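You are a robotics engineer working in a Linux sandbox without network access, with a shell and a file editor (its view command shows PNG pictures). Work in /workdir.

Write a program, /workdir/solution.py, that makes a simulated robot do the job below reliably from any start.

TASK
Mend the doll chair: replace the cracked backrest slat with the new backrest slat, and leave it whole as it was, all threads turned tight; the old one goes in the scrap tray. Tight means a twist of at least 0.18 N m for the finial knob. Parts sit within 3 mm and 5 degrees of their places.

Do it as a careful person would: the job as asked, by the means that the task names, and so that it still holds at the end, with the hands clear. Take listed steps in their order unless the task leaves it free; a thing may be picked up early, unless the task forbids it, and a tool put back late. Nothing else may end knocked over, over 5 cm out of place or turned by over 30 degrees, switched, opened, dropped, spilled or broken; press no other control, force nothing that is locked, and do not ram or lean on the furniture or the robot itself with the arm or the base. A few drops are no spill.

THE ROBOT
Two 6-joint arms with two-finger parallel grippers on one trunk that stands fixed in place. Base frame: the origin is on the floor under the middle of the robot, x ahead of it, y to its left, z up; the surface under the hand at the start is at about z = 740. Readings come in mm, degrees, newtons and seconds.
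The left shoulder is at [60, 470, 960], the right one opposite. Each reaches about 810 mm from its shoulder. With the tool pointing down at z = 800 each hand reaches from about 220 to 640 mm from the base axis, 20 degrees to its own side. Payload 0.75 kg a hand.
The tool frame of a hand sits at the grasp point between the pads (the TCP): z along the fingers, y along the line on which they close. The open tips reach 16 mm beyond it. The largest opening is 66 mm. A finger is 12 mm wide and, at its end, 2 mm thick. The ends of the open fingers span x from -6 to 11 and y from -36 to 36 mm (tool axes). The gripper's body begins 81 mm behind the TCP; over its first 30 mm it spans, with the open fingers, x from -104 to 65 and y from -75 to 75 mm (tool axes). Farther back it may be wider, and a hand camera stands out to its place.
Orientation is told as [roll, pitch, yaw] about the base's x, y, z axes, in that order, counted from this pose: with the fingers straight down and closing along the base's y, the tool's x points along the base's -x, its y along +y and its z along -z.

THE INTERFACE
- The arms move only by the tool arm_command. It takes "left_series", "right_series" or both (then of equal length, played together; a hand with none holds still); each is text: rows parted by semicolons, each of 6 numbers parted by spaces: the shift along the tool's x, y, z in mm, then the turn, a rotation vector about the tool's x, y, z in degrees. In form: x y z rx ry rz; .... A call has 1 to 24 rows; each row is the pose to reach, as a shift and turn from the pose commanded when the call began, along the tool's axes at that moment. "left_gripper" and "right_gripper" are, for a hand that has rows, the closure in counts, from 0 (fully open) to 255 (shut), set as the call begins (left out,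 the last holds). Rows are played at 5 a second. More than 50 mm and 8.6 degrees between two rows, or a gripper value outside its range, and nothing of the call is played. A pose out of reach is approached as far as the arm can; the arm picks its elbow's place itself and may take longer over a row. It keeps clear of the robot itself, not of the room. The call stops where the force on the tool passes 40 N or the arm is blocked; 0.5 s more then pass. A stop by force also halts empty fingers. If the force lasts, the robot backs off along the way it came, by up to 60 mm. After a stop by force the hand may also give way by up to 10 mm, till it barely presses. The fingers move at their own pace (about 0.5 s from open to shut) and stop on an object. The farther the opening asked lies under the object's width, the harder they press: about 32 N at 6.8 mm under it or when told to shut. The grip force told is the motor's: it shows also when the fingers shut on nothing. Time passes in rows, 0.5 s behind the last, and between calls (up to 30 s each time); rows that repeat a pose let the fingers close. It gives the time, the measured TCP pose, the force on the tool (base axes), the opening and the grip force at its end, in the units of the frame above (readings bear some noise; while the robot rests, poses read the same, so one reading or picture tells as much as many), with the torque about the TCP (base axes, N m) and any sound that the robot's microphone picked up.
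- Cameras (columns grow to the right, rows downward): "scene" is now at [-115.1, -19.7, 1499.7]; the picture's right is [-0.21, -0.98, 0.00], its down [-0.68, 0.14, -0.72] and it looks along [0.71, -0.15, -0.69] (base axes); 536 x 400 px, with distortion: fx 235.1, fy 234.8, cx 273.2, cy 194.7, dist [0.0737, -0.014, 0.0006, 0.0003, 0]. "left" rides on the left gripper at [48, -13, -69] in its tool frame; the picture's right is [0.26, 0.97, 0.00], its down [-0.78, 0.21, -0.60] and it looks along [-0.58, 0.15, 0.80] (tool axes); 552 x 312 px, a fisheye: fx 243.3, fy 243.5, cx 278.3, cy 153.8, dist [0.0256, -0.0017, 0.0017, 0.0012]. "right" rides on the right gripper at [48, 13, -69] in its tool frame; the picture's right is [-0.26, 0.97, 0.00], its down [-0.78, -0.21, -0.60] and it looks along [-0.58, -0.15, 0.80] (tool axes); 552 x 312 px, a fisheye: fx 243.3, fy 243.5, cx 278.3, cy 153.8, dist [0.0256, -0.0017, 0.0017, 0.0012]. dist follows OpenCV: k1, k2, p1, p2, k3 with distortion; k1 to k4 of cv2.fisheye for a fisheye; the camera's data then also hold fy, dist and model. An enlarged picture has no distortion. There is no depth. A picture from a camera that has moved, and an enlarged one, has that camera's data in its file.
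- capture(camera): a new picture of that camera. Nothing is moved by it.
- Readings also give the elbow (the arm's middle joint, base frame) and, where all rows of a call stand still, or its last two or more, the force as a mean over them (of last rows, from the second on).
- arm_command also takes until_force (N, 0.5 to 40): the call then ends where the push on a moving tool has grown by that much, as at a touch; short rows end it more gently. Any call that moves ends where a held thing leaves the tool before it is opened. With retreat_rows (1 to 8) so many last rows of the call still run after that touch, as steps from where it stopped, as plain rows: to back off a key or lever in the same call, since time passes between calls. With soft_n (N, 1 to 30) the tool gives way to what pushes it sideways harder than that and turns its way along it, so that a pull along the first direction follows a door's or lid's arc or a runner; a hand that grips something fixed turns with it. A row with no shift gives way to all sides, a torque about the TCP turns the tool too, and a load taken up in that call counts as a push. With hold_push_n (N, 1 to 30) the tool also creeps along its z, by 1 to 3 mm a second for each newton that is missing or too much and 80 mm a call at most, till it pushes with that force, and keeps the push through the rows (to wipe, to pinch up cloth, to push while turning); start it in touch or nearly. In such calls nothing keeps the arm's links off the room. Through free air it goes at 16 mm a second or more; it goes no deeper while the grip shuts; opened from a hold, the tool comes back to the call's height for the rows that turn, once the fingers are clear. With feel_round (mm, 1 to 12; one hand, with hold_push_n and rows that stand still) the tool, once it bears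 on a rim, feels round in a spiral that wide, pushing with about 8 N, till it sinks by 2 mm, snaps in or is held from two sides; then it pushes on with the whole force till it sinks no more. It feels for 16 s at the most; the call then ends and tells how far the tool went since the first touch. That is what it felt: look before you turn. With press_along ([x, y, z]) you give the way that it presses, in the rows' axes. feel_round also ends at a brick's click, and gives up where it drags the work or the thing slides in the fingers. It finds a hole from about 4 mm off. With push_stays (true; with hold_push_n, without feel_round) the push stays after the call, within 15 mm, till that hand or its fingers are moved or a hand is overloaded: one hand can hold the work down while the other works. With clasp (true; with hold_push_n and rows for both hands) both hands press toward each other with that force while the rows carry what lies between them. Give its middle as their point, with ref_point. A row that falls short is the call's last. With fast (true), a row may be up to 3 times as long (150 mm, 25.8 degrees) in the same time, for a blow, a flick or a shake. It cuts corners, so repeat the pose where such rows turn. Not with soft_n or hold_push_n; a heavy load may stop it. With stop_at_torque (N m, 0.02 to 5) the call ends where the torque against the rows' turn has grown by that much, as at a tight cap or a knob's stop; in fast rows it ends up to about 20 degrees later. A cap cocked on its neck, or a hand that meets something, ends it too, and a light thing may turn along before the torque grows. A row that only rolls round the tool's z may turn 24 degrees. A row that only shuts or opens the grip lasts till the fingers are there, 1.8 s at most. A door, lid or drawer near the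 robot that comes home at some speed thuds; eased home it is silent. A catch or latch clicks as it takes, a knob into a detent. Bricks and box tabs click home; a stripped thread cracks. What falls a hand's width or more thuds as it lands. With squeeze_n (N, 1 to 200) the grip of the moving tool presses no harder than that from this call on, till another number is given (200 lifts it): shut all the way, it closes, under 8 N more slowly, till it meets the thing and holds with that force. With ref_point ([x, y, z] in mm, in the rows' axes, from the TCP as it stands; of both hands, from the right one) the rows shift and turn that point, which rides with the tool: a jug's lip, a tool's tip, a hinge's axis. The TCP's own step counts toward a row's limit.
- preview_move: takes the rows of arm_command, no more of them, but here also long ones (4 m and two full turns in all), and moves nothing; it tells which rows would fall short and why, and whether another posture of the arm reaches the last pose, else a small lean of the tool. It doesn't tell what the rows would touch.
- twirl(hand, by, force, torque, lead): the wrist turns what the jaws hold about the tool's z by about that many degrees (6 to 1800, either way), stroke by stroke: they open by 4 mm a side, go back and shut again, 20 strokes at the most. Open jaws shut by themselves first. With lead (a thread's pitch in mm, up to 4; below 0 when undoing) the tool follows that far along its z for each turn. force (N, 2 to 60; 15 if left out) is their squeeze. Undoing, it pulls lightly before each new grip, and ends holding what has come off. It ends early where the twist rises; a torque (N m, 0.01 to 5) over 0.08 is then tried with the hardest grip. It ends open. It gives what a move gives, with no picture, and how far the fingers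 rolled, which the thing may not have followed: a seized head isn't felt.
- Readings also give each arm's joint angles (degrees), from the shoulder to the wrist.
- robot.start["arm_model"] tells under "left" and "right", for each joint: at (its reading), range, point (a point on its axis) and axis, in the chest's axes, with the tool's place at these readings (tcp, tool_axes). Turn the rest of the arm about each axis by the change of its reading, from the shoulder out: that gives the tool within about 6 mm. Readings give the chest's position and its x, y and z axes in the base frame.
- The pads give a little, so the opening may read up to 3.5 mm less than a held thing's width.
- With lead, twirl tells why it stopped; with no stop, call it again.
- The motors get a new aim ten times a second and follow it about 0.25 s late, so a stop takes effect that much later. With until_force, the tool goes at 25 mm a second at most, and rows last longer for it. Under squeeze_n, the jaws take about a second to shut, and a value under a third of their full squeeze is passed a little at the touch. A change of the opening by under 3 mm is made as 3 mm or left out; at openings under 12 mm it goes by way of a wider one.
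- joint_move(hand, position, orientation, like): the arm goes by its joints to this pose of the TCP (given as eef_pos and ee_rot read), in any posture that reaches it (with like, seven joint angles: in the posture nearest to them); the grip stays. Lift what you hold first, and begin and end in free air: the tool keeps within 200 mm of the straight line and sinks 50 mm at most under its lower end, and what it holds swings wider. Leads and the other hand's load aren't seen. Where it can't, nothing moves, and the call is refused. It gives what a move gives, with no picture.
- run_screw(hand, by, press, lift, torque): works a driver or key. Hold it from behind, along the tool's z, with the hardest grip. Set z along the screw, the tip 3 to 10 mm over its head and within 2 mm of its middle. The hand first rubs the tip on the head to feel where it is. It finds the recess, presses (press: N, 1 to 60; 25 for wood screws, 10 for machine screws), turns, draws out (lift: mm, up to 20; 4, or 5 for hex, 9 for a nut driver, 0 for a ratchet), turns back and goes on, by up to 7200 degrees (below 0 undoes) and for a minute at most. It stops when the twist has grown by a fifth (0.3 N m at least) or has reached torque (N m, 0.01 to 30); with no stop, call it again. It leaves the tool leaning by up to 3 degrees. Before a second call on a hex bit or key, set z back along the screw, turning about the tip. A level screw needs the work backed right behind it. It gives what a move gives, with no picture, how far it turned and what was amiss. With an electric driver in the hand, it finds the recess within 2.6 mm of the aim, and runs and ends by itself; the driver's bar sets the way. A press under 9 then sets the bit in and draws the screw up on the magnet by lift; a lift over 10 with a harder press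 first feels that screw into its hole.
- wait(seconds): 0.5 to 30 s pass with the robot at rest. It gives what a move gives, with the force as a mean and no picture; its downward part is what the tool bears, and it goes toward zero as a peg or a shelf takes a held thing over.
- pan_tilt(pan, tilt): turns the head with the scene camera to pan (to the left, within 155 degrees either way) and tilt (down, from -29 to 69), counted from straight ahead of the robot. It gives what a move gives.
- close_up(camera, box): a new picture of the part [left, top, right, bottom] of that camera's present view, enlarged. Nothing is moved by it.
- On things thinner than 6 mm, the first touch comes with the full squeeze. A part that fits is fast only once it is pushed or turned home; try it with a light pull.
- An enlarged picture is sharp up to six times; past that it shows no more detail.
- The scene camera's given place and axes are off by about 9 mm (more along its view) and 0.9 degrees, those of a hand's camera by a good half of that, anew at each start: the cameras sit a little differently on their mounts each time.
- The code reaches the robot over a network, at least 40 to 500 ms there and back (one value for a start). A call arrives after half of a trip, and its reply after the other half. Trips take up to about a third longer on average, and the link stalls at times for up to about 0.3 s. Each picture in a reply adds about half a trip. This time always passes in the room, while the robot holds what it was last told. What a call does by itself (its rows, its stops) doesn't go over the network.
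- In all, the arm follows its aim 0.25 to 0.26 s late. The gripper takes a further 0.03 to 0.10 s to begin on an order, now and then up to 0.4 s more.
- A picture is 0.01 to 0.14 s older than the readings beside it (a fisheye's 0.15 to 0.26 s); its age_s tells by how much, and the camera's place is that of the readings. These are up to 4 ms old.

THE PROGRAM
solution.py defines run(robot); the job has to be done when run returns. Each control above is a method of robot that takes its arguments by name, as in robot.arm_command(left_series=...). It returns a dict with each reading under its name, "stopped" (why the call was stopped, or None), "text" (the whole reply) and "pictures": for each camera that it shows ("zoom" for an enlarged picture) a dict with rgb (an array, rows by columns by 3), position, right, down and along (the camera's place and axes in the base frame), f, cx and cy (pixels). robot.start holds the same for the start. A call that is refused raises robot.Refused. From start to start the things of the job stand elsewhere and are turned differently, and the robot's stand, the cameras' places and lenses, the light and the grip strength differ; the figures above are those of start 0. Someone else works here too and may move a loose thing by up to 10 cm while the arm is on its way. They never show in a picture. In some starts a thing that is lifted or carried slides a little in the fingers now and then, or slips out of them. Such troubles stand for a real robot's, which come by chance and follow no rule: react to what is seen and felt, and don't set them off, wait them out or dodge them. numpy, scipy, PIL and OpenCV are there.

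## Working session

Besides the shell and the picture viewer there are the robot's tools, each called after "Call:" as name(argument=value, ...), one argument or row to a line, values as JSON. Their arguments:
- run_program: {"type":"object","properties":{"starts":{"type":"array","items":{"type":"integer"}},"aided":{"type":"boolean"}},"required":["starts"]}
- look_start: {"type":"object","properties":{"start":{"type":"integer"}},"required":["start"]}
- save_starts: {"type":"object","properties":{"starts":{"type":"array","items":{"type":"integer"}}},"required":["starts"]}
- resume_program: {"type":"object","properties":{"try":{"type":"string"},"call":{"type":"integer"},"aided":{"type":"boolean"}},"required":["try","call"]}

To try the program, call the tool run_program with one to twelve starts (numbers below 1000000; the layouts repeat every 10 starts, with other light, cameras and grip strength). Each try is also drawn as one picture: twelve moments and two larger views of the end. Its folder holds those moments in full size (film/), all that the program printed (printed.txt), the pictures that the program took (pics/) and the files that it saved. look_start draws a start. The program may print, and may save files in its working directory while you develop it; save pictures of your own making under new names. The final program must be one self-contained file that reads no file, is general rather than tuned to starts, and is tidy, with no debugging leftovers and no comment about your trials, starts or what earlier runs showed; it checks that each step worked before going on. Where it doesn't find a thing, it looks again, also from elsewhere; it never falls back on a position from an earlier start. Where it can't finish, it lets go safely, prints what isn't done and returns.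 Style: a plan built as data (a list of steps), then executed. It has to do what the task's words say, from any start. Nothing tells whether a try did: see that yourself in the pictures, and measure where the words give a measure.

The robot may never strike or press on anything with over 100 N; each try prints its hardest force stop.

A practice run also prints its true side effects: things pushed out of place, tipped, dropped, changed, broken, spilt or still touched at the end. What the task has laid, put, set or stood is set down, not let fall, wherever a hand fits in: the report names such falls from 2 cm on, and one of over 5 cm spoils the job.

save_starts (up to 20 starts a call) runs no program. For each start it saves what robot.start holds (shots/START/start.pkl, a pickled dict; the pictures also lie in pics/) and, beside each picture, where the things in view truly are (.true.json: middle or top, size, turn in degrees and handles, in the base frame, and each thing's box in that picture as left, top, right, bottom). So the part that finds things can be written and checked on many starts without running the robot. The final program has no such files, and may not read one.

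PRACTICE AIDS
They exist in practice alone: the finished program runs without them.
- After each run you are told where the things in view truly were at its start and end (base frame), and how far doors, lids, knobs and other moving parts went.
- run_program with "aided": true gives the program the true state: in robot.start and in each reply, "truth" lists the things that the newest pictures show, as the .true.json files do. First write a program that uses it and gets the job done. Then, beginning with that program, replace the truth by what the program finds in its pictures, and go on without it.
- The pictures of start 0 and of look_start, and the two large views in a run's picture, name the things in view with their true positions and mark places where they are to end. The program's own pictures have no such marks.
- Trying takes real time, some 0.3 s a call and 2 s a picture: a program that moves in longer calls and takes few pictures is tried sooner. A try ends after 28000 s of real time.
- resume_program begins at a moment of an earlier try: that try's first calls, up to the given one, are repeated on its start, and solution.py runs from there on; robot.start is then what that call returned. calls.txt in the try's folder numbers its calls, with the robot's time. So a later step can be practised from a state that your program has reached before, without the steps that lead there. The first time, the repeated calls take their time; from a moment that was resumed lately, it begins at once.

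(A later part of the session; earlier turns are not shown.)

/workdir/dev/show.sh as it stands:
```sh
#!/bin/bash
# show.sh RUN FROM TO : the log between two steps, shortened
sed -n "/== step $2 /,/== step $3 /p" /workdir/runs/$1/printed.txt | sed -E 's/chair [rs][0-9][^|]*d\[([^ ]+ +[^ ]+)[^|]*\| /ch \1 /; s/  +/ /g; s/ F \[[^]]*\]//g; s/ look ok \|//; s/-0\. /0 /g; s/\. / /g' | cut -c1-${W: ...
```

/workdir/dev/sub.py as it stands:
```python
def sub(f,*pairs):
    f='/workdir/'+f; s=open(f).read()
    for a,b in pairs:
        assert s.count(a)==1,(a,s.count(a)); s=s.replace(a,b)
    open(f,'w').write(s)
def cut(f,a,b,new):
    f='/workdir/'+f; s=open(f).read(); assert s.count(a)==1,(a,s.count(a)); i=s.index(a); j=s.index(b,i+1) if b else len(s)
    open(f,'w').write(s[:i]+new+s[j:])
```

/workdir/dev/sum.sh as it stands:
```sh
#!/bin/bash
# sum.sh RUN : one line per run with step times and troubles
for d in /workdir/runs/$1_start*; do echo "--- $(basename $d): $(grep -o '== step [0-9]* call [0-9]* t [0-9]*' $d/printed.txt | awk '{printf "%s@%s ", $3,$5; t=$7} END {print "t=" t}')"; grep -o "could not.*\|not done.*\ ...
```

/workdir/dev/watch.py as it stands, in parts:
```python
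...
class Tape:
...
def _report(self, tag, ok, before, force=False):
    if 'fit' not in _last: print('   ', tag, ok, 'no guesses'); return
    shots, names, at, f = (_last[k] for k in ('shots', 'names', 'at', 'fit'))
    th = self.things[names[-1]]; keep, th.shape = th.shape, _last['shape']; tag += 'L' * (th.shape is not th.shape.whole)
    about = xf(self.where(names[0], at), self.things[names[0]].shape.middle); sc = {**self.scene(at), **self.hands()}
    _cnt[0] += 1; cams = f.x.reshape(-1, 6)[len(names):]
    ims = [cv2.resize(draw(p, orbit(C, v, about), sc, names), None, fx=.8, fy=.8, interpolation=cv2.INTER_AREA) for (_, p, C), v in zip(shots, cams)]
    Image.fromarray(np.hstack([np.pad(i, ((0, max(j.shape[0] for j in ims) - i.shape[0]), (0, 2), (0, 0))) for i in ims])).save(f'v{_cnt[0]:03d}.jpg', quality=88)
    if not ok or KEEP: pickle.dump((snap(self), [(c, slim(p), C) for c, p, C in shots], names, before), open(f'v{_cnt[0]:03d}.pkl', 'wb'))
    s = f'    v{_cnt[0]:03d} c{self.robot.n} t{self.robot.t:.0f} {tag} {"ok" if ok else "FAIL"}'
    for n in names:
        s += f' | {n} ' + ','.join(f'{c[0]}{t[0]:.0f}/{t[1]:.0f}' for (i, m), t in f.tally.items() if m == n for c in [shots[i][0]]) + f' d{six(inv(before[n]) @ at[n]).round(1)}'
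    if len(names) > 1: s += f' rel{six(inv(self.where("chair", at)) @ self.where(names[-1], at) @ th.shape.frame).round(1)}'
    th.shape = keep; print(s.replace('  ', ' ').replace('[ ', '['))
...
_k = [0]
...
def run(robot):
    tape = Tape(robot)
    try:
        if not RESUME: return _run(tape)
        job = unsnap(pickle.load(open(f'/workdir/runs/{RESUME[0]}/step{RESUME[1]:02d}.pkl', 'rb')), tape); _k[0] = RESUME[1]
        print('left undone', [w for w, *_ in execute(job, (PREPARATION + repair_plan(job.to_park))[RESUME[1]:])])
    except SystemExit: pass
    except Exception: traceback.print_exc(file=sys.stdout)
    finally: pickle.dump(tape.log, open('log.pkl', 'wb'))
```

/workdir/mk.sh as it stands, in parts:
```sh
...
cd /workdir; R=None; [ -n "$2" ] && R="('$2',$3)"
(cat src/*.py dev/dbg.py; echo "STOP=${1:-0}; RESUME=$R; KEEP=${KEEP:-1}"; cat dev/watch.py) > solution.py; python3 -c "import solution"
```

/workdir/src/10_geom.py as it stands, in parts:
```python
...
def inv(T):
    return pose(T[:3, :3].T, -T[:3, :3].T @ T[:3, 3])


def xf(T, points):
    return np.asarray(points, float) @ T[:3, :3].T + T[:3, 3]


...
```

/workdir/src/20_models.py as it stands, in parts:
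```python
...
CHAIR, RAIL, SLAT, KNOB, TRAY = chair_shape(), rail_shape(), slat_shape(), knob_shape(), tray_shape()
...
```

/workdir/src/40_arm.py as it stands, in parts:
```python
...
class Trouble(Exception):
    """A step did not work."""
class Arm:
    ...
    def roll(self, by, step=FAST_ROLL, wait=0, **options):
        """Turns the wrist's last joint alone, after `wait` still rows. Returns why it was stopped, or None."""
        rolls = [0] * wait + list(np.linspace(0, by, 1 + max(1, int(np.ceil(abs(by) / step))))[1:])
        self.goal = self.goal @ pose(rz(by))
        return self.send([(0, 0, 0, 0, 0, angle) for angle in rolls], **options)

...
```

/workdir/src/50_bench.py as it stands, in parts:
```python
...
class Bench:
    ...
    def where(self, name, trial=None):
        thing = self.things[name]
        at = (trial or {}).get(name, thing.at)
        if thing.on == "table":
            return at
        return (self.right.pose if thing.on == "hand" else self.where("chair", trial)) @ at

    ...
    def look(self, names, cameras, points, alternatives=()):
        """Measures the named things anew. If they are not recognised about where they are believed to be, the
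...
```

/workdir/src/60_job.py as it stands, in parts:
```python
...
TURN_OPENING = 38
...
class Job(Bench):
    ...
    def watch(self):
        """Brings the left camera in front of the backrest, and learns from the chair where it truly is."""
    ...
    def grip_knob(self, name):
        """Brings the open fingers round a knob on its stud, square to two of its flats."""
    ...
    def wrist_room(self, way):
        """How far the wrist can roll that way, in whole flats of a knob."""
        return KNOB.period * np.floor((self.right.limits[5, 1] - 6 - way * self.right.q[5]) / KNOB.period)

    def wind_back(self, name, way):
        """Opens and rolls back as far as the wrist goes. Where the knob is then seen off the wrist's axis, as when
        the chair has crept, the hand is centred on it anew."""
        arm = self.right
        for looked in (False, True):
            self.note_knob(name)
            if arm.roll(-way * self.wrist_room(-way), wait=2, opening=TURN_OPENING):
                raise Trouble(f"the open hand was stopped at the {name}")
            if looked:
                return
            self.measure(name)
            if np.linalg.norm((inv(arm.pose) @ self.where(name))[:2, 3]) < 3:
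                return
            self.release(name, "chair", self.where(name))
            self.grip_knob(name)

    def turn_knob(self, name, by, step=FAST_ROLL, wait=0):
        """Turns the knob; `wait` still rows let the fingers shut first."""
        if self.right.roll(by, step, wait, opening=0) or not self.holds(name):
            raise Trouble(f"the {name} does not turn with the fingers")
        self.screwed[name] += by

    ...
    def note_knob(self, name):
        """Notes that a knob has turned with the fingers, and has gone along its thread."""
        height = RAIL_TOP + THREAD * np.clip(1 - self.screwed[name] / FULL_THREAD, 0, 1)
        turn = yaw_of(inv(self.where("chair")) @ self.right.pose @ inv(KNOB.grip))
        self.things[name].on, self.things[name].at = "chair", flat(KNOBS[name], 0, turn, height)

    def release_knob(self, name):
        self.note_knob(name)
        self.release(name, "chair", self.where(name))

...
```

Call:
run_program(
  starts=[24,25,26,27],
  aided=true,
)

```text
start 24: the program ran to its end; ended at 102 s after 58 calls; force stops 0; side effects: doll frame is still touched; doll finial0 is still touched; picture: runs/027_start24/film.png
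truly, at the start (base frame, mm): doll chair middle [387.0, -49.0, 864.0], turned -115.0 degrees; backrest slat middle [341.0, -322.0, 763.0], turned -59.0 degrees; backrest slat middle [445.0, -76.0, 937.0], turned -115.0 degrees; crest rail middle [445.0, -76.0, 977.0], turned -115.0 degrees; finial knob middle [477.0, -8.0, 998.0], turned -115.0 degrees; finial knob middle [413.0, -144.0, 998.0], turned -115.0 degrees; cracked backrest slat middle [445.0, -76.0, 891.0], turned -115.0 degrees; doll scrap top [508.0, -354.0, 744.0], turned -99.0 degrees; scrap tray middle [508.0, -354.0, 755.0], turned -99.0 degrees; short spacer middle [322.0, 302.0, 750.0], turned 0.0 degrees
truly, at the end (base frame, mm): doll chair middle [403.0, -93.0, 864.0], turned 164.0 degrees; backrest slat middle [341.0, -322.0, 763.0], turned -59.0 degrees; backrest slat middle [386.0, -154.0, 937.0], turned 164.0 degrees; crest rail middle [386.0, -154.0, 977.0], turned 164.0 degrees; finial knob middle [458.0, -174.0, 999.0], turned 119.0 degrees; finial knob middle [314.0, -134.0, 998.0], turned 165.0 degrees; cracked backrest slat middle [386.0, -154.0, 891.0], turned 164.0 degrees; doll scrap top [508.0, -354.0, 744.0], turned -99.0 degrees; scrap tray middle [508.0, -354.0, 755.0], turned -99.0 degrees; short spacer middle [414.0, 301.0, 750.0], turned 2.0 degrees; short spacer middle [322.0, 302.0, 750.0], turned 0.0 degrees; short spacer middle [506.0, 302.0, 750.0], turned -1.0 degrees; leaflet middle [794.0, -358.0, 873.0], turned -96.0 degrees; short spacer middle [596.0, 301.0, 750.0], turned -2.0 degrees
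-0.9 -0.2  0.3  0.1];     sink [-0.8 -0.4  0.1  0.1  0.2 -0.3] F [6.0, 5.1, 0.6]
  v005 c41 t68 look ok | chair r10/10,s131/131 d[-0.4 -2.2 -0.9 -0.2 0.1 0.2] | rail r150/154,s42/47 d[0.3 0.4 0.7 1.1 0.2 -0.3] rel[0.1  0.7 221.9  2.3  0.3 -0.2]

== step 4 call 41 t 68 real 128 done: turn the chair toward both hands
    sight left 0.94
  v006 c49 t83 look ok | chair r17/17,s102/106 d[0.4 0.8 -1.  0.1 0.1 -0.2] | left knob r52/62,s29/31 d[-0.4 -0.1 1.  0.1 -0.2 -0.1] rel[-75.4 -0.3 242.  0.1 -0.2 22.4]
     settle 3 [ 0.6  0.8 -0.   0.2  0.2  0.1];     sink [ 0.1  0.6  0.3  0.2  0.2 -0.1] F [5.9, 4.0, 0.8]
  v007 c57 t98 look ok | chair r13/65,s105/107 d[-2.4 -2.1 -1.1 -0.2 0.1 0.1] | left knob r63/74,s16/16 d[1.1 0.2 2. -0. -0.3 -5.5] rel[-74.  0.6 243.  0.  -0.3 16.9]
Traceback (most recent call last):
  File "solution.py", line 1781, in run
    if not RESUME: return _run(tape)
                          ~~~~^^^^^^
  File "solution.py", line 1657, in run
    undone = undone + plan if undone else execute(job, plan)
                                          ~~~~~~~^^^^^^^^^^^
  File "solution.py", line 1776, in execute
    return _execute(job, [(w, wrapped(m), *r) for w, m, *r in plan], *a)
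  File "solution.py", line 1644, in execute
    if attempt(job, words, method, *arguments):
       ~~~~~~~^^^^^^^^^^^^^^^^^^^^^^^^^^^^^^^^
  File "solution.py", line 1633, in attempt
    method(job, *arguments)
    ~~~~~~^^^^^^^^^^^^^^^^^
  File "solution.py", line 1772, in f
    method(job, *args); _k[0] += 1
    ~~~~~~^^^^^^^^^^^^
  File "solution.py", line 1434, in unscrew
    self.stroke(name, -1, self.screwed[name] - 134)
    ~~~~~~~~~~~^^^^^^^^^^^^^^^^^^^^^^^^^^^^^^^^^^^^
  File "solution.py", line 1414, in stroke
    self.turn_knob(name, way * min(self.wrist_room(way), KNOB.period * np.floor(most / KNOB.period)), wait=3)
    ~~~~~~~~~~~~~~^^^^^^^^^^^^^^^^^^^^^^^^^^^^^^^^^^^^^^^^^^^^^^^^^^^^^^^^^^^^^^^^^^^^^^^^^^^^^^^^^^^^^^^^^^^
  File "solution.py", line 1407, in turn_knob
    if self.right.roll(by, step, wait, opening=0) or not self.holds(name):
       ~~~~~~~~~~~~~~~^^^^^^^^^^^^^^^^^^^^^^^^^^^
  File "solution.py", line 1748, in roll_
    if k.get('opening') == 0: print(f' r{by:.0f}:T{self.reading("torque")[2]}' + f',o{self.reading("opening")}' * (abs(by) > 20), end='')
                                                                                 ~~~~~~~~~~~~~~~~~~~~~~~~~~~~~~~^~~~~~~~~~~~~~~~
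TypeError: can't multiply sequence by non-int of type 'numpy.bool'

start 25: the program ran to its end; ended at 105 s after 58 calls; force stops 0; side effects: doll frame is still touched; doll finial0 is still touched; picture: runs/027_start25/film.png
truly, at the start (base frame, mm): doll chair middle [420.0, -95.0, 864.0], turned -89.0 degrees; backrest slat middle [308.0, -325.0, 763.0], turned -85.0 degrees; backrest slat middle [484.0, -94.0, 937.0], turned -89.0 degrees; crest rail middle [484.0, -94.0, 977.0], turned -89.0 degrees; finial knob middle [482.0, -19.0, 998.0], turned -89.0 degrees; finial knob middle [485.0, -169.0, 998.0], turned -89.0 degrees; cracked backrest slat middle [484.0, -94.0, 891.0], turned -89.0 degrees; doll scrap top [530.0, -344.0, 744.0], turned -107.0 degrees; long spacer middle [346.0, 444.0, 750.0], turned 1.0 degrees; long spacer middle [348.0, 373.0, 750.0], turned -180.0 degrees; short spacer middle [322.0, 302.0, 750.0], turned 0.0 degrees; long spacer middle [482.0, 443.0, 750.0], turned 179.0 degrees
truly, at the end (base frame, mm): doll chair middle [414.0, -99.0, 864.0], turned 164.0 degrees; backrest slat middle [308.0, -325.0, 763.0], turned -85.0 degrees; backrest slat middle [396.0, -160.0, 937.0], turned 164.0 degrees; crest rail middle [396.0, -160.0, 977.0], turned 164.0 degrees; finial knob middle [468.0, -181.0, 999.0], turned 117.0 degrees; finial knob middle [324.0, -139.0, 998.0], turned 164.0 degrees; cracked backrest slat middle [396.0, -160.0, 891.0], turned 164.0 degrees; doll scrap top [530.0, -344.0, 744.0], turned -107.0 degrees; scrap tray middle [530.0, -344.0, 755.0], turned -107.0 degrees; short spacer middle [414.0, 301.0, 750.0], turned 2.0 degrees; short spacer middle [506.0, 302.0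, 750.0], turned -1.0 degrees; leaflet middle [821.0, -287.0, 873.0], turned -89.0 degrees; short spacer middle [322.0, 302.0, 750.0], turned 0.0 degrees; short spacer middle [596.0, 301.0, 750.0], turned -2.0 degrees
2 -0.2 -0.  -0.1];     sink [-1.7  1.5  1.1  0.3 -0.1  0.1] F [5.2, 4.5, 1.9]
  v005 c41 t70 look ok | chair r11/11,s129/133 d[1.9 -1.6 -0.6 -0.1 0.  0.2] | rail r121/135,s34/36 d[-0.1 0.7 0.3 0.6 0.4 -0.1] rel[-0.  0.3 221.9  1.4  0.3 -0.1]

== step 4 call 41 t 70 real 128 done: turn the chair toward both hands
    sight left 0.92
  v006 c49 t85 look ok | chair r17/17,s108/116 d[-0.5 1.4 -0.6 0.  0.1 -0.3] | left knob r49/62,s23/31 d[0.2 -0.4 1.3 -0.  0. -0.1] rel[-74.7 -0.3 242.3 -0.  0.  22.4]
     settle 3 [ 0.4  0.2 -0.9 -0.1  0.  -0.1];     sink [ 0.9  1.5  0.1  0.2 -0.  -0.2] F [4.7, 4.1, 1.4]
  v007 c57 t100 look ok | chair r65/84,s103/122 d[-0.7 -1.2 0.7 0.3 -0.1 -0.8] | left knob r66/76,s13/14 d[0.5 0.5 0.9 -0.1 0.2 -0. ] rel[-74.7  0.7 241.9 -0.2  0.2 22.2]
Traceback (most recent call last):
  File "solution.py", line 1781, in run
    if not RESUME: return _run(tape)
                          ~~~~^^^^^^
  File "solution.py", line 1657, in run
    undone = undone + plan if undone else execute(job, plan)
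                                          ~~~~~~~^^^^^^^^^^^
  File "solution.py", line 1776, in execute
    return _execute(job, [(w, wrapped(m), *r) for w, m, *r in plan], *a)
  File "solution.py", line 1644, in execute
    if attempt(job, words, method, *arguments):
       ~~~~~~~^^^^^^^^^^^^^^^^^^^^^^^^^^^^^^^^
  File "solution.py", line 1633, in attempt
    method(job, *arguments)
    ~~~~~~^^^^^^^^^^^^^^^^^
  File "solution.py", line 1772, in f
    method(job, *args); _k[0] += 1
    ~~~~~~^^^^^^^^^^^^
  File "solution.py", line 1434, in unscrew
    self.stroke(name, -1, self.screwed[name] - 134)
    ~~~~~~~~~~~^^^^^^^^^^^^^^^^^^^^^^^^^^^^^^^^^^^^
  File "solution.py", line 1414, in stroke
    self.turn_knob(name, way * min(self.wrist_room(way), KNOB.period * np.floor(most / KNOB.period)), wait=3)
    ~~~~~~~~~~~~~~^^^^^^^^^^^^^^^^^^^^^^^^^^^^^^^^^^^^^^^^^^^^^^^^^^^^^^^^^^^^^^^^^^^^^^^^^^^^^^^^^^^^^^^^^^^
  File "solution.py", line 1407, in turn_knob
    if self.right.roll(by, step, wait, opening=0) or not self.holds(name):
       ~~~~~~~~~~~~~~~^^^^^^^^^^^^^^^^^^^^^^^^^^^
  File "solution.py", line 1748, in roll_
    if k.get('opening') == 0: print(f' r{by:.0f}:T{self.reading("torque")[2]}' + f',o{self.reading("opening")}' * (abs(by) > 20), end='')
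                                                                                 ~~~~~~~~~~~~~~~~~~~~~~~~~~~~~~~^~~~~~~~~~~~~~~~
TypeError: can't multiply sequence by non-int of type 'numpy.bool'

start 26: the program ran to its end; ended at 116 s after 58 calls; force stops 0; side effects: doll frame is still touched; doll finial0 is still touched; picture: runs/027_start26/film.png
truly, at the start (base frame, mm): doll chair middle [360.0, -76.0, 864.0], turned -98.0 degrees; backrest slat middle [296.0, -308.0, 763.0], turned -70.0 degrees; backrest slat middle [423.0, -85.0, 937.0], turned -98.0 degrees; crest rail middle [423.0, -85.0, 977.0], turned -98.0 degrees; finial knob middle [434.0, -11.0, 998.0], turned -98.0 degrees; finial knob middle [413.0, -159.0, 998.0], turned -98.0 degrees; cracked backrest slat middle [423.0, -85.0, 891.0], turned -98.0 degrees; doll scrap top [481.0, -325.0, 744.0], turned -71.0 degrees; long spacer middle [346.0, 444.0, 750.0], turned 1.0 degrees; long spacer middle [348.0, 373.0, 750.0], turned -180.0 degrees
truly, at the end (base frame, mm): doll chair middle [413.0, -103.0, 864.0], turned 163.0 degrees; backrest slat middle [296.0, -308.0, 763.0], turned -70.0 degrees; crest rail middle [394.0, -164.0, 977.0], turned 163.0 degrees; finial knob middle [466.0, -186.0, 999.0], turned 117.0 degrees; finial knob middle [322.0, -142.0, 998.0], turned 163.0 degrees; cracked backrest slat middle [394.0, -164.0, 891.0], turned 163.0 degrees; doll scrap top [481.0, -325.0, 744.0], turned -71.0 degrees; scrap tray middle [481.0, -325.0, 755.0], turned -71.0 degrees; short spacer middle [414.0, 301.0, 750.0], turned 2.0 degrees; leaflet middle [757.0, -356.0, 873.0], turned -88.0 degrees; short spacer middle [506.0, 302.0, 750.0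], turned -1.0 degrees; short spacer middle [322.0, 302.0, 750.0], turned 0.0 degrees; short spacer middle [596.0, 301.0, 750.0], turned -2.0 degrees; long spacer middle [484.0, 372.0, 750.0], turned -1.0 degrees; long spacer middle [348.0, 373.0, 750.0], turned -180.0 degrees
 0.2  0.2 -0.3];     sink [-0.8  1.2  1.2  0.1  0.2 -0.7] F [4.7, 4.0, 1.8]
  v005 c41 t78 look ok | chair r23/23,s135/137 d[0.4 0. -0.2 -0.  0.  0.4] | rail r160/162,s55/57 d[-0.7 1.1 -0.8 -0.7 0.4 -0.1] rel[-0.4  0.1 221.5  0.1  0.5 -0.1]

== step 4 call 41 t 78 real 138 done: turn the chair toward both hands
    sight left 0.87
  v006 c49 t94 look ok | chair r17/17,s118/121 d[-1.3 0.2 -1.1 -0.1 0.2 -0.3] | left knob r51/56,s29/31 d[0.4 -0.5 1.4 0.1 0.1 -0.1] rel[-74.5 -0.3 242.4  0.1  0.2 22.4]
     settle 3 [-0.2  0.  -2.   0.2  0.4  0.1];     sink [-1.5  1.1 -1.8  0.5  0.4 -0. ] F [5.5, 3.6, 0.9]
  v007 c57 t110 look ok | chair r78/96,s118/122 d[-0.1 1.1 1.  0.2 -0.1 0.2] | left knob r65/74,s12/14 d[0.1 -0.3 0.5 -0.2 0.3 -0.1] rel[-74.8 -0.2 241.5 -0.2  0.3 22.2]
Traceback (most recent call last):
  File "solution.py", line 1781, in run
    if not RESUME: return _run(tape)
                          ~~~~^^^^^^
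  File "solution.py", line 1657, in run
    undone = undone + plan if undone else execute(job, plan)
                                          ~~~~~~~^^^^^^^^^^^
  File "solution.py", line 1776, in execute
    return _execute(job, [(w, wrapped(m), *r) for w, m, *r in plan], *a)
  File "solution.py", line 1644, in execute
    if attempt(job, words, method, *arguments):
       ~~~~~~~^^^^^^^^^^^^^^^^^^^^^^^^^^^^^^^^
  File "solution.py", line 1633, in attempt
    method(job, *arguments)
    ~~~~~~^^^^^^^^^^^^^^^^^
  File "solution.py", line 1772, in f
    method(job, *args); _k[0] += 1
    ~~~~~~^^^^^^^^^^^^
  File "solution.py", line 1434, in unscrew
    self.stroke(name, -1, self.screwed[name] - 134)
    ~~~~~~~~~~~^^^^^^^^^^^^^^^^^^^^^^^^^^^^^^^^^^^^
  File "solution.py", line 1414, in stroke
    self.turn_knob(name, way * min(self.wrist_room(way), KNOB.period * np.floor(most / KNOB.period)), wait=3)
    ~~~~~~~~~~~~~~^^^^^^^^^^^^^^^^^^^^^^^^^^^^^^^^^^^^^^^^^^^^^^^^^^^^^^^^^^^^^^^^^^^^^^^^^^^^^^^^^^^^^^^^^^^
  File "solution.py", line 1407, in turn_knob
    if self.right.roll(by, step, wait, opening=0) or not self.holds(name):
       ~~~~~~~~~~~~~~~^^^^^^^^^^^^^^^^^^^^^^^^^^^
  File "solution.py", line 1748, in roll_
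    if k.get('opening') == 0: print(f' r{by:.0f}:T{self.reading("torque")[2]}' + f',o{self.reading("opening")}' * (abs(by) > 20), end='')
                                                                                 ~~~~~~~~~~~~~~~~~~~~~~~~~~~~~~~^~~~~~~~~~~~~~~~
TypeError: can't multiply sequence by non-int of type 'numpy.bool'

start 27: the program ran to its end; ended at 129 s after 59 calls; force stops 0; side effects: doll frame is still touched; doll finial0 is still touched; picture: runs/027_start27/film.png
truly, at the start (base frame, mm): doll chair middle [394.0, -81.0, 864.0], turned -67.0 degrees; backrest slat middle [332.0, -313.0, 763.0], turned -88.0 degrees; backrest slat middle [453.0, -56.0, 937.0], turned -67.0 degrees; crest rail middle [453.0, -56.0, 977.0], turned -67.0 degrees; finial knob middle [423.0, 13.0, 998.0], turned -67.0 degrees; finial knob middle [482.0, -124.0, 998.0], turned -67.0 degrees; cracked backrest slat middle [453.0, -56.0, 891.0], turned -67.0 degrees; doll scrap top [481.0, -308.0, 744.0], turned -79.0 degrees; long spacer middle [346.0, 444.0, 750.0], turned 1.0 degrees; long spacer middle [348.0, 373.0, 750.0], turned -180.0 degrees; scrap tray middle [481.0, -308.0, 755.0], turned -79.0 degrees; short spacer middle [322.0, 302.0, 750.0], turned 0.0 degrees; long spacer middle [482.0, 443.0, 750.0], turned 179.0 degrees
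truly, at the end (base frame, mm): doll chair middle [393.0, -77.0, 864.0], turned 166.0 degrees; backrest slat middle [332.0, -313.0, 763.0], turned -88.0 degrees; crest rail middle [377.0, -139.0, 977.0], turned 166.0 degrees; finial knob middle [450.0, -158.0, 999.0], turned 120.0 degrees; finial knob middle [305.0, -120.0, 998.0], turned 166.0 degrees; doll scrap top [481.0, -308.0, 744.0], turned -79.0 degrees; scrap tray middle [481.0, -308.0, 755.0], turned -79.0 degrees; short spacer middle [414.0, 301.0, 750.0], turned 2.0 degrees; short spacer middle [506.0, 302.0, 750.0], turned -1.0 degrees; short spacer middle [322.0, 302.0, 750.0], turned 0.0 degrees; leaflet middle [773.0, -259.0, 873.0], turned -76.0 degrees; short spacer middle [596.0, 301.0, 750.0], turned -2.0 degrees; long spacer middle [484.0, 372.0, 750.0], turned -1.0 degrees; long spacer middle [348.0, 373.0, 750.0], turned -180.0 degrees
4  0. ];     sink [-1.5  0.7 -0.6  0.1 -0.4  0.3] F [5.5, 5.5, 1.7]
  v005 c42 t87 look ok | chair r14/14,s131/133 d[4.3 -2.6 -0.5 -0.1 -0.1 -0.1] | rail r151/154,s45/45 d[-0.1 0.5 0.1 -0.2 -0.8 -0.1] rel[-0.2 -0.2 222.  -0.4 -0.5  0.1]

== step 4 call 42 t 87 real 156 done: turn the chair toward both hands
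    sight left 0.94
  v006 c50 t105 look ok | chair r15/15,s123/127 d[-0.9 1.5 0.2 -0.1 -0.1 0. ] | left knob r44/61,s27/31 d[-0.5 0.1 0.3 -0.4 -0.3 -0.4] rel[-75.5 -0.1 241.3 -0.3 -0.4 22.1]
     settle 3 [-0.4  0.9  0.4  0.   0.  -0. ];     sink [-1.7  1.2 -0.5  0.3  0.1 -0. ] F [4.7, 4.7, 0.6]
  v007 c58 t123 look ok | chair r87/91,s119/124 d[-0.6 -0.7 0.7 -0.2 -0.1 0.1] | left knob r68/74,s12/14 d[-0.2 -0.2 -0. -0.2 0.1 0.6] rel[-75.1 -0.3 241.  -0.2  0.1 22.6]
Traceback (most recent call last):
  File "solution.py", line 1781, in run
    if not RESUME: return _run(tape)
                          ~~~~^^^^^^
  File "solution.py", line 1657, in run
    undone = undone + plan if undone else execute(job, plan)
                                          ~~~~~~~^^^^^^^^^^^
  File "solution.py", line 1776, in execute
    return _execute(job, [(w, wrapped(m), *r) for w, m, *r in plan], *a)
  File "solution.py", line 1644, in execute
    if attempt(job, words, method, *arguments):
       ~~~~~~~^^^^^^^^^^^^^^^^^^^^^^^^^^^^^^^^
  File "solution.py", line 1633, in attempt
    method(job, *arguments)
    ~~~~~~^^^^^^^^^^^^^^^^^
  File "solution.py", line 1772, in f
    method(job, *args); _k[0] += 1
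    ~~~~~~^^^^^^^^^^^^
  File "solution.py", line 1434, in unscrew
    self.stroke(name, -1, self.screwed[name] - 134)
    ~~~~~~~~~~~^^^^^^^^^^^^^^^^^^^^^^^^^^^^^^^^^^^^
  File "solution.py", line 1414, in stroke
    self.turn_knob(name, way * min(self.wrist_room(way), KNOB.period * np.floor(most / KNOB.period)), wait=3)
    ~~~~~~~~~~~~~~^^^^^^^^^^^^^^^^^^^^^^^^^^^^^^^^^^^^^^^^^^^^^^^^^^^^^^^^^^^^^^^^^^^^^^^^^^^^^^^^^^^^^^^^^^^
  File "solution.py", line 1407, in turn_knob
    if self.right.roll(by, step, wait, opening=0) or not self.holds(name):
       ~~~~~~~~~~~~~~~^^^^^^^^^^^^^^^^^^^^^^^^^^^
  File "solution.py", line 1748, in roll_
    if k.get('opening') == 0: print(f' r{by:.0f}:T{self.reading("torque")[2]}' + f',o{self.reading("opening")}' * (abs(by) > 20), end='')
                                                                                 ~~~~~~~~~~~~~~~~~~~~~~~~~~~~~~~^~~~~~~~~~~~~~~~
TypeError: can't multiply sequence by non-int of type 'numpy.bool'
```

```bash
cd /workdir; cat > /tmp/e4.py <<'EOF'
exec(open('/workdir/dev/sub.py').read())
M,V,A,B,J=['src/'+f for f in ('20_models.py','30_vision.py','40_arm.py','50_bench.py','60_job.py')]
cut(J,"    def wind_back(self","    def turn_knob(self",'''    def wind_back(self, name, way):
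        """Opens and rolls back as far as the wrist goes. Where the knob is then seen off the wrist's axis, as when
        the chair has crept, the hand is centred on it anew."""
        for anew in (False, True):
            if self.right.roll(-way * self.wrist_room(-way), wait=2, opening=TURN_OPENING):
                raise Trouble(f"the open hand was stopped at the {name}")
            if anew or self.centred(name):
                return
            self.release_knob(name)
            self.grip_knob(name)

    def centred(self, name):
        self.note_knob(name)
        self.things[name].at[:2, 3] = (inv(self.where("chair")) @ self.right.pose)[:2, 3]
        seen = self.look([name], ["right"], xf(self.where(name), KNOB.corners))
        return seen and np.linalg.norm(xf(inv(self.right.pose) @ self.where(name), KNOB.middle)[:2]) < 3

''')
sub('dev/watch.py',("* (abs(by) > 20)","* bool(abs(by) > 20)"),
("    tape = Tape(robot)\n","    tape = Tape(robot); out = sys.stdout; sys.stdout = open('dev.txt', 'w', buffering=1)\n"),
("    finally: pickle.dump(tape.log, open('log.pkl', 'wb'))","    finally: pickle.dump(tape.log, open('log.pkl', 'wb')); sys.stdout = out; print('steps', _k[0])"),
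("    if len(names) > 1: s +=","    if len(names) == 1 and th.on == 'chair': s += f' ecc{xf(inv(self.right.pose) @ self.where(names[0], at), KNOB.middle).round(1)}'\n    if len(names) > 1: s +="))
EOF
python3 /tmp/e4.py && ./mk.sh 0; sed -i 's/printed.txt/dev.txt/g' dev/sum.sh dev/show.sh
```

```text
(no output)
```

Call:
run_program(
  starts=[24,25,26,27],
  aided=true,
)

```text
start 24: the program ran to its end; ended at 496 s after 269 calls; force stops 0; side effects: none; picture: runs/028_start24/film.png
truly, at the start (base frame, mm): doll chair middle [387.0, -49.0, 864.0], turned -115.0 degrees; backrest slat middle [341.0, -322.0, 763.0], turned -59.0 degrees; backrest slat middle [445.0, -76.0, 937.0], turned -115.0 degrees; crest rail middle [445.0, -76.0, 977.0], turned -115.0 degrees; finial knob middle [477.0, -8.0, 998.0], turned -115.0 degrees; finial knob middle [413.0, -144.0, 998.0], turned -115.0 degrees; cracked backrest slat middle [445.0, -76.0, 891.0], turned -115.0 degrees; doll scrap top [508.0, -354.0, 744.0], turned -99.0 degrees; scrap tray middle [508.0, -354.0, 755.0], turned -99.0 degrees; short spacer middle [322.0, 302.0, 750.0], turned 0.0 degrees
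truly, at the end (base frame, mm): doll chair middle [403.0, -91.0, 864.0], turned 164.0 degrees; backrest slat middle [341.0, -322.0, 763.0], turned -59.0 degrees; backrest slat middle [348.0, -432.0, 763.0], turned 179.0 degrees; crest rail middle [527.0, -542.0, 756.0], turned -90.0 degrees; finial knob middle [334.0, -542.0, 757.0], turned 158.0 degrees; finial knob middle [395.0, -497.0, 757.0], turned 112.0 degrees; cracked backrest slat middle [386.0, -153.0, 891.0], turned 164.0 degrees; doll scrap top [508.0, -354.0, 744.0], turned -99.0 degrees; short spacer middle [322.0, 302.0, 750.0], turned 0.0 degrees; long spacer middle [348.0, 373.0, 750.0], turned -180.0 degrees; long spacer middle [346.0, 444.0, 750.0], turned 1.0 degrees; scrap tray middle [508.0, -354.0, 755.0], turned -99.0 degrees; short spacer middle [414.0, 301.0, 750.0], turned 2.0 degrees; long spacer middle [484.0, 372.0, 750.0], turned -1.0 degrees; long spacer middle [482.0, 443.0, 750.0], turned 179.0 degrees; short spacer middle [506.0, 302.0, 750.0], turned -1.0 degrees
steps 9

start 25: the program ran to its end; ended at 879 s after 469 calls; force stops 0; side effects: none; picture: runs/028_start25/film.png
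truly, at the start (base frame, mm): doll chair middle [420.0, -95.0, 864.0], turned -89.0 degrees; backrest slat middle [308.0, -325.0, 763.0], turned -85.0 degrees; backrest slat middle [484.0, -94.0, 937.0], turned -89.0 degrees; crest rail middle [484.0, -94.0, 977.0], turned -89.0 degrees; finial knob middle [482.0, -19.0, 998.0], turned -89.0 degrees; finial knob middle [485.0, -169.0, 998.0], turned -89.0 degrees; cracked backrest slat middle [484.0, -94.0, 891.0], turned -89.0 degrees; doll scrap top [530.0, -344.0, 744.0], turned -107.0 degrees; long spacer middle [346.0, 444.0, 750.0], turned 1.0 degrees; long spacer middle [348.0, 373.0, 750.0], turned -180.0 degrees; short spacer middle [322.0, 302.0, 750.0], turned 0.0 degrees; long spacer middle [482.0, 443.0, 750.0], turned 179.0 degrees
truly, at the end (base frame, mm): doll chair middle [413.0, -104.0, 864.0], turned 161.0 degrees; backrest slat middle [392.0, -165.0, 891.0], turned 161.0 degrees; backrest slat middle [393.0, -165.0, 937.0], turned 161.0 degrees; crest rail middle [392.0, -164.0, 977.0], turned 161.0 degrees; finial knob middle [520.0, -460.0, 757.0], turned 157.0 degrees; finial knob middle [321.0, -141.0, 1003.0], turned 52.0 degrees; cracked backrest slat middle [528.0, -346.0, 767.0], turned -16.0 degrees; doll scrap top [530.0, -344.0, 744.0], turned -107.0 degrees; long spacer middle [348.0, 373.0, 750.0], turned -180.0 degrees; short spacer middle [322.0, 302.0, 750.0], turned 0.0 degrees; scrap tray middle [530.0, -344.0, 755.0], turned -107.0 degrees; long spacer middle [346.0, 444.0, 750.0], turned 1.0 degrees; short spacer middle [414.0, 301.0, 750.0], turned 2.0 degrees; long spacer middle [484.0, 372.0, 750.0], turned -1.0 degrees; long spacer middle [482.0, 443.0, 750.0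], turned 179.0 degrees; short spacer middle [506.0, 302.0, 750.0], turned -1.0 degrees
steps 15

start 26: the program ran to its end; ended at 1026 s after 522 calls; force stops 0; side effects: none; picture: runs/028_start26/film.png
truly, at the start (base frame, mm): doll chair middle [360.0, -76.0, 864.0], turned -98.0 degrees; backrest slat middle [296.0, -308.0, 763.0], turned -70.0 degrees; backrest slat middle [423.0, -85.0, 937.0], turned -98.0 degrees; crest rail middle [423.0, -85.0, 977.0], turned -98.0 degrees; finial knob middle [434.0, -11.0, 998.0], turned -98.0 degrees; finial knob middle [413.0, -159.0, 998.0], turned -98.0 degrees; cracked backrest slat middle [423.0, -85.0, 891.0], turned -98.0 degrees; doll scrap top [481.0, -325.0, 744.0], turned -71.0 degrees; long spacer middle [346.0, 444.0, 750.0], turned 1.0 degrees; long spacer middle [348.0, 373.0, 750.0], turned -180.0 degrees
truly, at the end (base frame, mm): doll chair middle [359.0, -77.0, 864.0], turned -98.0 degrees; backrest slat middle [422.0, -86.0, 891.0], turned -98.0 degrees; backrest slat middle [422.0, -86.0, 937.0], turned -98.0 degrees; crest rail middle [422.0, -86.0, 977.0], turned -98.0 degrees; finial knob middle [433.0, -12.0, 998.0], turned -141.0 degrees; finial knob middle [412.0, -160.0, 998.0], turned 176.0 degrees; cracked backrest slat middle [483.0, -323.0, 767.0], turned -161.0 degrees; doll scrap top [481.0, -325.0, 744.0], turned -71.0 degrees; long spacer middle [348.0, 373.0, 750.0], turned -180.0 degrees; short spacer middle [322.0, 302.0, 750.0], turned 0.0 degrees; long spacer middle [346.0, 444.0, 750.0], turned 1.0 degrees; short spacer middle [414.0, 301.0, 750.0], turned 2.0 degrees; scrap tray middle [481.0, -325.0, 755.0], turned -71.0 degrees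; long spacer middle [484.0, 372.0, 750.0], turned -1.0 degrees; long spacer middle [482.0, 443.0, 750.0], turned 179.0 degrees; short spacer middle [506.0, 302.0, 750.0], turned -1.0 degrees
steps 20

start 27: the program ran to its end; ended at 1179 s after 544 calls; force stops 0; side effects: none; picture: runs/028_start27/film.png
truly, at the start (base frame, mm): doll chair middle [394.0, -81.0, 864.0], turned -67.0 degrees; backrest slat middle [332.0, -313.0, 763.0], turned -88.0 degrees; backrest slat middle [453.0, -56.0, 937.0], turned -67.0 degrees; crest rail middle [453.0, -56.0, 977.0], turned -67.0 degrees; finial knob middle [423.0, 13.0, 998.0], turned -67.0 degrees; finial knob middle [482.0, -124.0, 998.0], turned -67.0 degrees; cracked backrest slat middle [453.0, -56.0, 891.0], turned -67.0 degrees; doll scrap top [481.0, -308.0, 744.0], turned -79.0 degrees; long spacer middle [346.0, 444.0, 750.0], turned 1.0 degrees; long spacer middle [348.0, 373.0, 750.0], turned -180.0 degrees; scrap tray middle [481.0, -308.0, 755.0], turned -79.0 degrees; short spacer middle [322.0, 302.0, 750.0], turned 0.0 degrees; long spacer middle [482.0, 443.0, 750.0], turned 179.0 degrees
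truly, at the end (base frame, mm): doll chair middle [385.0, -77.0, 864.0], turned -67.0 degrees; backrest slat middle [444.0, -52.0, 891.0], turned 113.0 degrees; backrest slat middle [444.0, -52.0, 937.0], turned -67.0 degrees; crest rail middle [444.0, -52.0, 977.0], turned -67.0 degrees; finial knob middle [414.0, 17.0, 998.0], turned -109.0 degrees; finial knob middle [473.0, -121.0, 998.0], turned -154.0 degrees; cracked backrest slat middle [479.0, -308.0, 767.0], turned -169.0 degrees; doll scrap top [481.0, -308.0, 744.0], turned -79.0 degrees; long spacer middle [348.0, 373.0, 750.0], turned -180.0 degrees; short spacer middle [322.0, 302.0, 750.0], turned 0.0 degrees; long spacer middle [346.0, 444.0, 750.0], turned 1.0 degrees; short spacer middle [414.0, 301.0, 750.0], turned 2.0 degrees; scrap tray middle [481.0, -308.0, 755.0], turned -79.0 degrees; long spacer middle [484.0, 372.0, 750.0], turned -1.0 degrees; long spacer middle [482.0, 443.0, 750.0], turned 179.0 degrees; short spacer middle [506.0, 302.0, 750.0], turned -1.0 degrees
steps 20
```

```bash
cd /workdir; dev/sum.sh 028
```

```text
--- 028_start24: 1@5 2@17 3@26 4@41 5@82 6@95 7@133 8@146 9@175 t=341
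could not lay the sound slat aside: the sound slat does not stand where it was set down
could not lay the sound slat aside: the chair or the sound slat is not where it should be
could not lay the sound slat aside: the chair or the sound slat is not where it should be
could not lay the sound slat aside: the chair or the sound slat is not where it should be
not done: lay the sound slat aside
not done: put the cracked slat in the scrap tray
not done: fit the new slat
not done: put the sound slat back
not done: put the rail back
not done: put the right knob back
not done: tighten the right knob
not done: put the left knob back
not done: tighten the left knob
not done: put the chair back where it stood
not done: clear the hands
--- 028_start25: 1@5 2@17 3@26 4@41 5@81 6@94 7@132 8@145 9@172 10@249 11@277 12@309 13@342 14@377 15@412 t=775
STOP stopped in row 13 (right hand): the held thing left the tool; the com
could not lay the sound slat aside: the right arm was stopped: stopped in row 13 (right hand): the held thing left the tool; the commanded p
could not see how things stand: the left arm does not reach [ 506. -446. 1023.]
could not lay the sound slat aside: the hand's camera does not recognise the sound slat
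could not tighten the right knob: the left arm does not reach [438. -77. 975.]
could not tighten the right knob: the left arm does not reach [437. -79. 976.]
could not tighten the right knob: the left arm does not reach [437. -79. 975.]
could not tighten the right knob: the left arm does not reach [436. -79. 975.]
not done: tighten the right knob
not done: put the left knob back
not done: tighten the left knob
not done: put the chair back where it stood
not done: clear the hands
--- 028_start26: 1@5 2@17 3@26 4@41 5@81 6@94 7@132 8@145 9@172 10@198 11@225 12@256 13@289 14@322 15@357 16@411 17@447 18@503 19@520 20@522 t=1026
--- 028_start27: 1@5 2@17 3@26 4@42 5@82 6@95 7@133 8@146 9@174 10@199 11@224 12@255 13@290 14@326 15@380 16@432 17@471 18@524 19@542 20@544 t=1179
could not put the right knob back: the chair or the right knob is not where it should be
```

```bash
cd /workdir; dev/show.sh 028_start24 9 10; echo; W=200 dev/show.sh 028_start25 9 10; echo; dev/show.sh 028_start27 14 15
```

```text
== step 9 call 175 t 341 real 683 done: lay the rail aside
 v035 c181 t349 ch -1.2 -0.3 sound slat r93/104,s49/59,l72/85 d[0.1 -0.3 0 0.1 -0.1 0 ] rel[0.1 -0.3 174 0.1 -0.1 0 ]
 settle 1 [ 0.5 0.1 -0.8 -0.2 -0.2 0 ]; sink [ 0.4 0.8 1.3 -0.1 -0.1 0 ]
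 v036 c189 t362 ch 1.1 -0.9 sound slat r59/69,s37/50,l70/101 d[0.8 0.1 0.3 0.1 -0.1 -0.2] rel[0 0.5 260.8 0.6 -0.4 -0.2]
 v037 c194 t370 sound slat r89/102,s94/95 d[-2.4 0.1 -0.9 0.3 0.3 0.1]
 settle 2 [ 0 3.1 1.5 0.7 -0.2 -0.1]; sink [ 0.6 4 1.4 0.5 -0.1 -0.1]
 v038 c200 t380 look FAIL | sound slat r4/169 d[3.1 0 0 0 0 -1 ]
could not lay the sound slat aside: the sound slat does not stand where it was set down
 sight left 0.87
 v039 c213 t402 ch 0.7 -0.4 sound slat r76/113,s27/50,l5/49 d[-0.8 -0.2 -10.4 0.7 -0.1 -0.4] rel[-0.8 -0.2 163.6 0.7 -0.1 -0.4]
 v040 c218 t407 look FAIL | ch 0.2 -0.1 sound slat r43/115,s16/52,l6/87 d[-1.9 0 10.9 0.9 1.7 0.4] rel[-2.6 -0.3 174.5 1.6 1.6 -0.1]
could not lay the sound slat aside: the chair or the sound slat is not where it should be
 sight left 0.9
 v041 c230 t429 ch 1.3 0.5 sound slat r79/116,s27/50,l7/65 d[-1.4 0.3 2.9 -0.1 1.4 0.2] rel[-2.1 0 166.5 0.6 1.3 -0.3]
 v042 c235 t434 look FAIL | ch -0.3 -2.1 sound slat r41/101,s33/47,l10/70 d[-0.4 -0.4 0.5 -1.9 0.7 0.2] rel[-2.5 -0.4 167 -1.4 2 -0.1]
could not lay the sound slat aside: the chair or the sound slat is not where it should be
 sight left 0.88
 v043 c247 t456 ch 2.3 0.7 sound slat r82/111,s27/48,l5/50 d[-1.1 -0.3 -5.8 0.2 -0.8 0 ] rel[-3.3 -0.2 160.8 0.7 0.5 -0.3]
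 v044 c252 t461 look FAIL | ch -1.2 -0.9 sound slat r42/107,s32/52,l6/75 d[-2.1 0.1 6.7 -1.4 0.4 0.4] rel[-5.4 -0.2 167.5 -0.6 0.9 0.1]
could not lay the sound slat aside: the chair or the sound slat is not where it should be
 sight left 0.9
 v045 c264 t483 ch 2.2 0.3 sound slat r81/106,s30/47,l5/49 d[-0.6 0.1 0.5 -0.5 0.3 0.1] rel[-3.9 -0.1 161.3 0.3 0.9 -0.2]
not done: lay the sound slat aside
not done: put the cracked slat in the scrap tray
not done: fit the new slat
not done: put the sound slat back
not done: put the rail back
not done: put the right knob back
not done: tighten the right knob
not done: put the left knob back
not done: tighten the left knob
not done: put the chair back where it stood
not done: clear the hands

== step 9 call 172 t 341 real 658 done: lay the rail aside
 v035 c177 t348 ch 0 0.2 sound slat r86/99,s39/54,l75/86 d[-0.7 -0.4 0.1 -0.3 -0.1 -0.1] rel[-0.7 -0.4 174.1 -0.3 -0.1 -0.1]
 settle 1 [ 0.7 0.4 0.7 0.1 0 -0.1]; sink [ 0.1 1.2 0 -0.1 0.3 -0.2]
 [call 181 t 358.7 STOP stopped in row 13 (right hand): the held thing left the tool; the commanded pose is now the measured one stopped in row 13 (right hand): the held thing left the tool; the comma
could not lay the sound slat aside: the right arm was stopped: stopped in row 13 (right hand): the held thing left the tool; the commanded pose is now the measured one
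 v036 c187 t371 search15 FAIL | chair s122/131 d[-0.6 -1.6 -0.3 -0.1 0 0.1]
 v037 c189 t372 search380 FAIL | chair s122/131 d[-0.3 -1.3 -0.3 -0.1 0 0.1]
 v038 c191 t378 search260 FAIL | chair r23/97 d[-40.6 224 -0.1 0 0 -91.3]
 v039 c193 t383 search260 FAIL | chair r38/128 d[-66.5 100.5 -0.6 0 -0.1 -90.7]
 v040 c195 t388 search260 FAIL | chair r56/98 d[79.1 -76.1 -0.1 0 0.1 -87.2]
 v041 c197 t395 search260 FAIL | chair r90/106 d[-0.4 -0.8 -0.1 0.1 0.1 0.1]
 v042 c200 t405 search260 ok | chair r44/53 d[-169.6 45.1 -0.1 0 0 179.3]
could not see how things stand: the left arm does not reach [ 506 -446 1023.]
 v043 c203 t418 search15 FAIL | sound slat r30/60 d[-6.3 -7 0.1 0 0 -0.1]
 v044 c203 t418 search140 FAIL | sound slat r31/61 d[-122.6 3.3 0.1 0 0 0 ]
 v045 c206 t426 search380 ok | sound slat s34/34 d[-38.8 -184 0 0.1 -0.1 -68.4]
 v046 c208 t434 search15L FAIL | sound slat r16/64 d[53.7 -0.7 0 0 0 1.6]
 v047 c208 t434 search140 FAIL | sound slat r15/34 d[-143.5 -20.6 0 0 0 5.3]
 v048 c210 t440 search380 ok | sound slat s34/34 d[20.5 -438.9 0 0.1 0 5.6]
could not lay the sound slat aside: the hand's camera does not recognise the sound slat
 v049 c216 t451 search15 FAIL | chair s37/117 d[-66.8 50.6 -0.2 -0.2 -0.1 -1 ]
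 v050 c218 t452 search380 ok | chair s121/131 d[-169.8 45 -0.3 0 0.2 -179.2]
 sight left 0.75
 v051 c224 t465 ch -0.6 0.1 sound slat r89/105,s47/52,l78/85 d[0.3 0.5 0.1 0 0 0 ] rel[0.3 0.5 174.1 0 0 0 ]
 v052 c229 t470 ch 0.8 0.5 sound slat r82/98,s48/52,l72/85 d[0.2 0 0 0.1 0 0 ] rel[0.5 0.5 174.1 0.1 -0.1 0.1]
 settle 2 [-0.5 0.4 -0.5 -0.2 -0.3 0.1]; sink [-1.7 0.6 0.1 -0.2 0 -0.3]
 v053 c238 t486 ch -0.6 0.6 sound slat r56/70,s40/51,l68/81 d[-0.8 -0.1 0.4 0.1 0 -0.2] rel[-3.4 -0.5 262 1.1 0.5 -0.4]
 v054 c243 t494 sound slat r93/104,s92/94 d[-0.4 0.3 -4.7 0.1 -0.2 0 ]
 settle 2 [ 0.3 -1 0.6 0 -0.4 -0.3]; sink [ 1.1 -1.3 1.5 0 -0.4 -0.2]
 v055 c249 t505 sound slat r168/178 d[-1.9 0.8 0.6 0.2 0.1 -0.2]

== step 10 call 249 t 505 real 875 done: lay the sound slat aside

== step 14 call 326 t 715 real 1189 done: put the rail back
 v062 c328 t721 search15 ok | right knob r29/35 d[1.1 0.4 1.5 0 0.1 0.4]
 v063 c331 t726 right knob r67/78 d[-0.2 -0.6 -1.3 -0.2 -0.3 -0.3]
 settle 3 [ 0.1 -0.2 0 0.2 0.1 0 ]; sink [ 0 1.1 1.4 0.5 0.1 -0.2]
 v064 c343 t752 ch -0.3 -0.5 right knob r50/56,s12/15,l26/28 d[0.4 0.1 -0.4 0 -1 -0.5] rel[75.5 -0.9 274.1 0.4 -0.5 0.1]
 settle 5 [ 0.1 -0.3 -0.6 -0.2 0.1 0 ]; sink [ 0.1 0.3 0 0 0 -0.1]
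 v065 c352 t769 ch 0.2 -0.2 right knob r51/55,s9/12,l25/31 d[0 0 -0.1 0 0 -0.3] rel[75.1 0 252.8 0.1 0.2 -0.4]
 sink [ 0 0.4 1.9 -0.1 0.1 0 ]
 v066 c356 t773 ch 0.1 0.2 right knob r49/56,s10/12,l26/29 d[0.3 0 0.1 -0.1 -0.9 0.1] rel[75.2 0.1 247 0.1 -0.7 -0.2]
 r90:T0.06,o24.7 v067 c359 t782 right knob r70/74 d[2.3 -1.2 0.3 0.2 -0.6 0.9] ecc[2 1.2 6.9]
 r315:T0.08,o24.7 v068 c365 t792 look FAIL | ch -0.4 -1.4 right knob r50/60,s18/18,l38/45 d[-0.6 1.6 -0.2 0.2 0.1 2.1] rel[76.6 0.7 245.7 0.2 -0.1 -86.8]
could not put the right knob back: the chair or the right knob is not where it should be
 sight left 0.87
 v069 c377 t819 ch 3.4 -0.2 right knob r53/64,s25/25,l36/45 d[-0.2 0.2 0 0.7 -0.3 8.8] rel[75.2 0.2 245.9 0.3 -0.7 -80.1]
 v070 c380 t819 ch 0.2 0.5 right knob r53/64,s25/25,l34/45 d[0 0 0 0 0 -0.] rel[75.2 0.2 245.9 0.3 -0.7 -80.2]

== step 15 call 380 t 819 real 1313 done: put the right knob back
```

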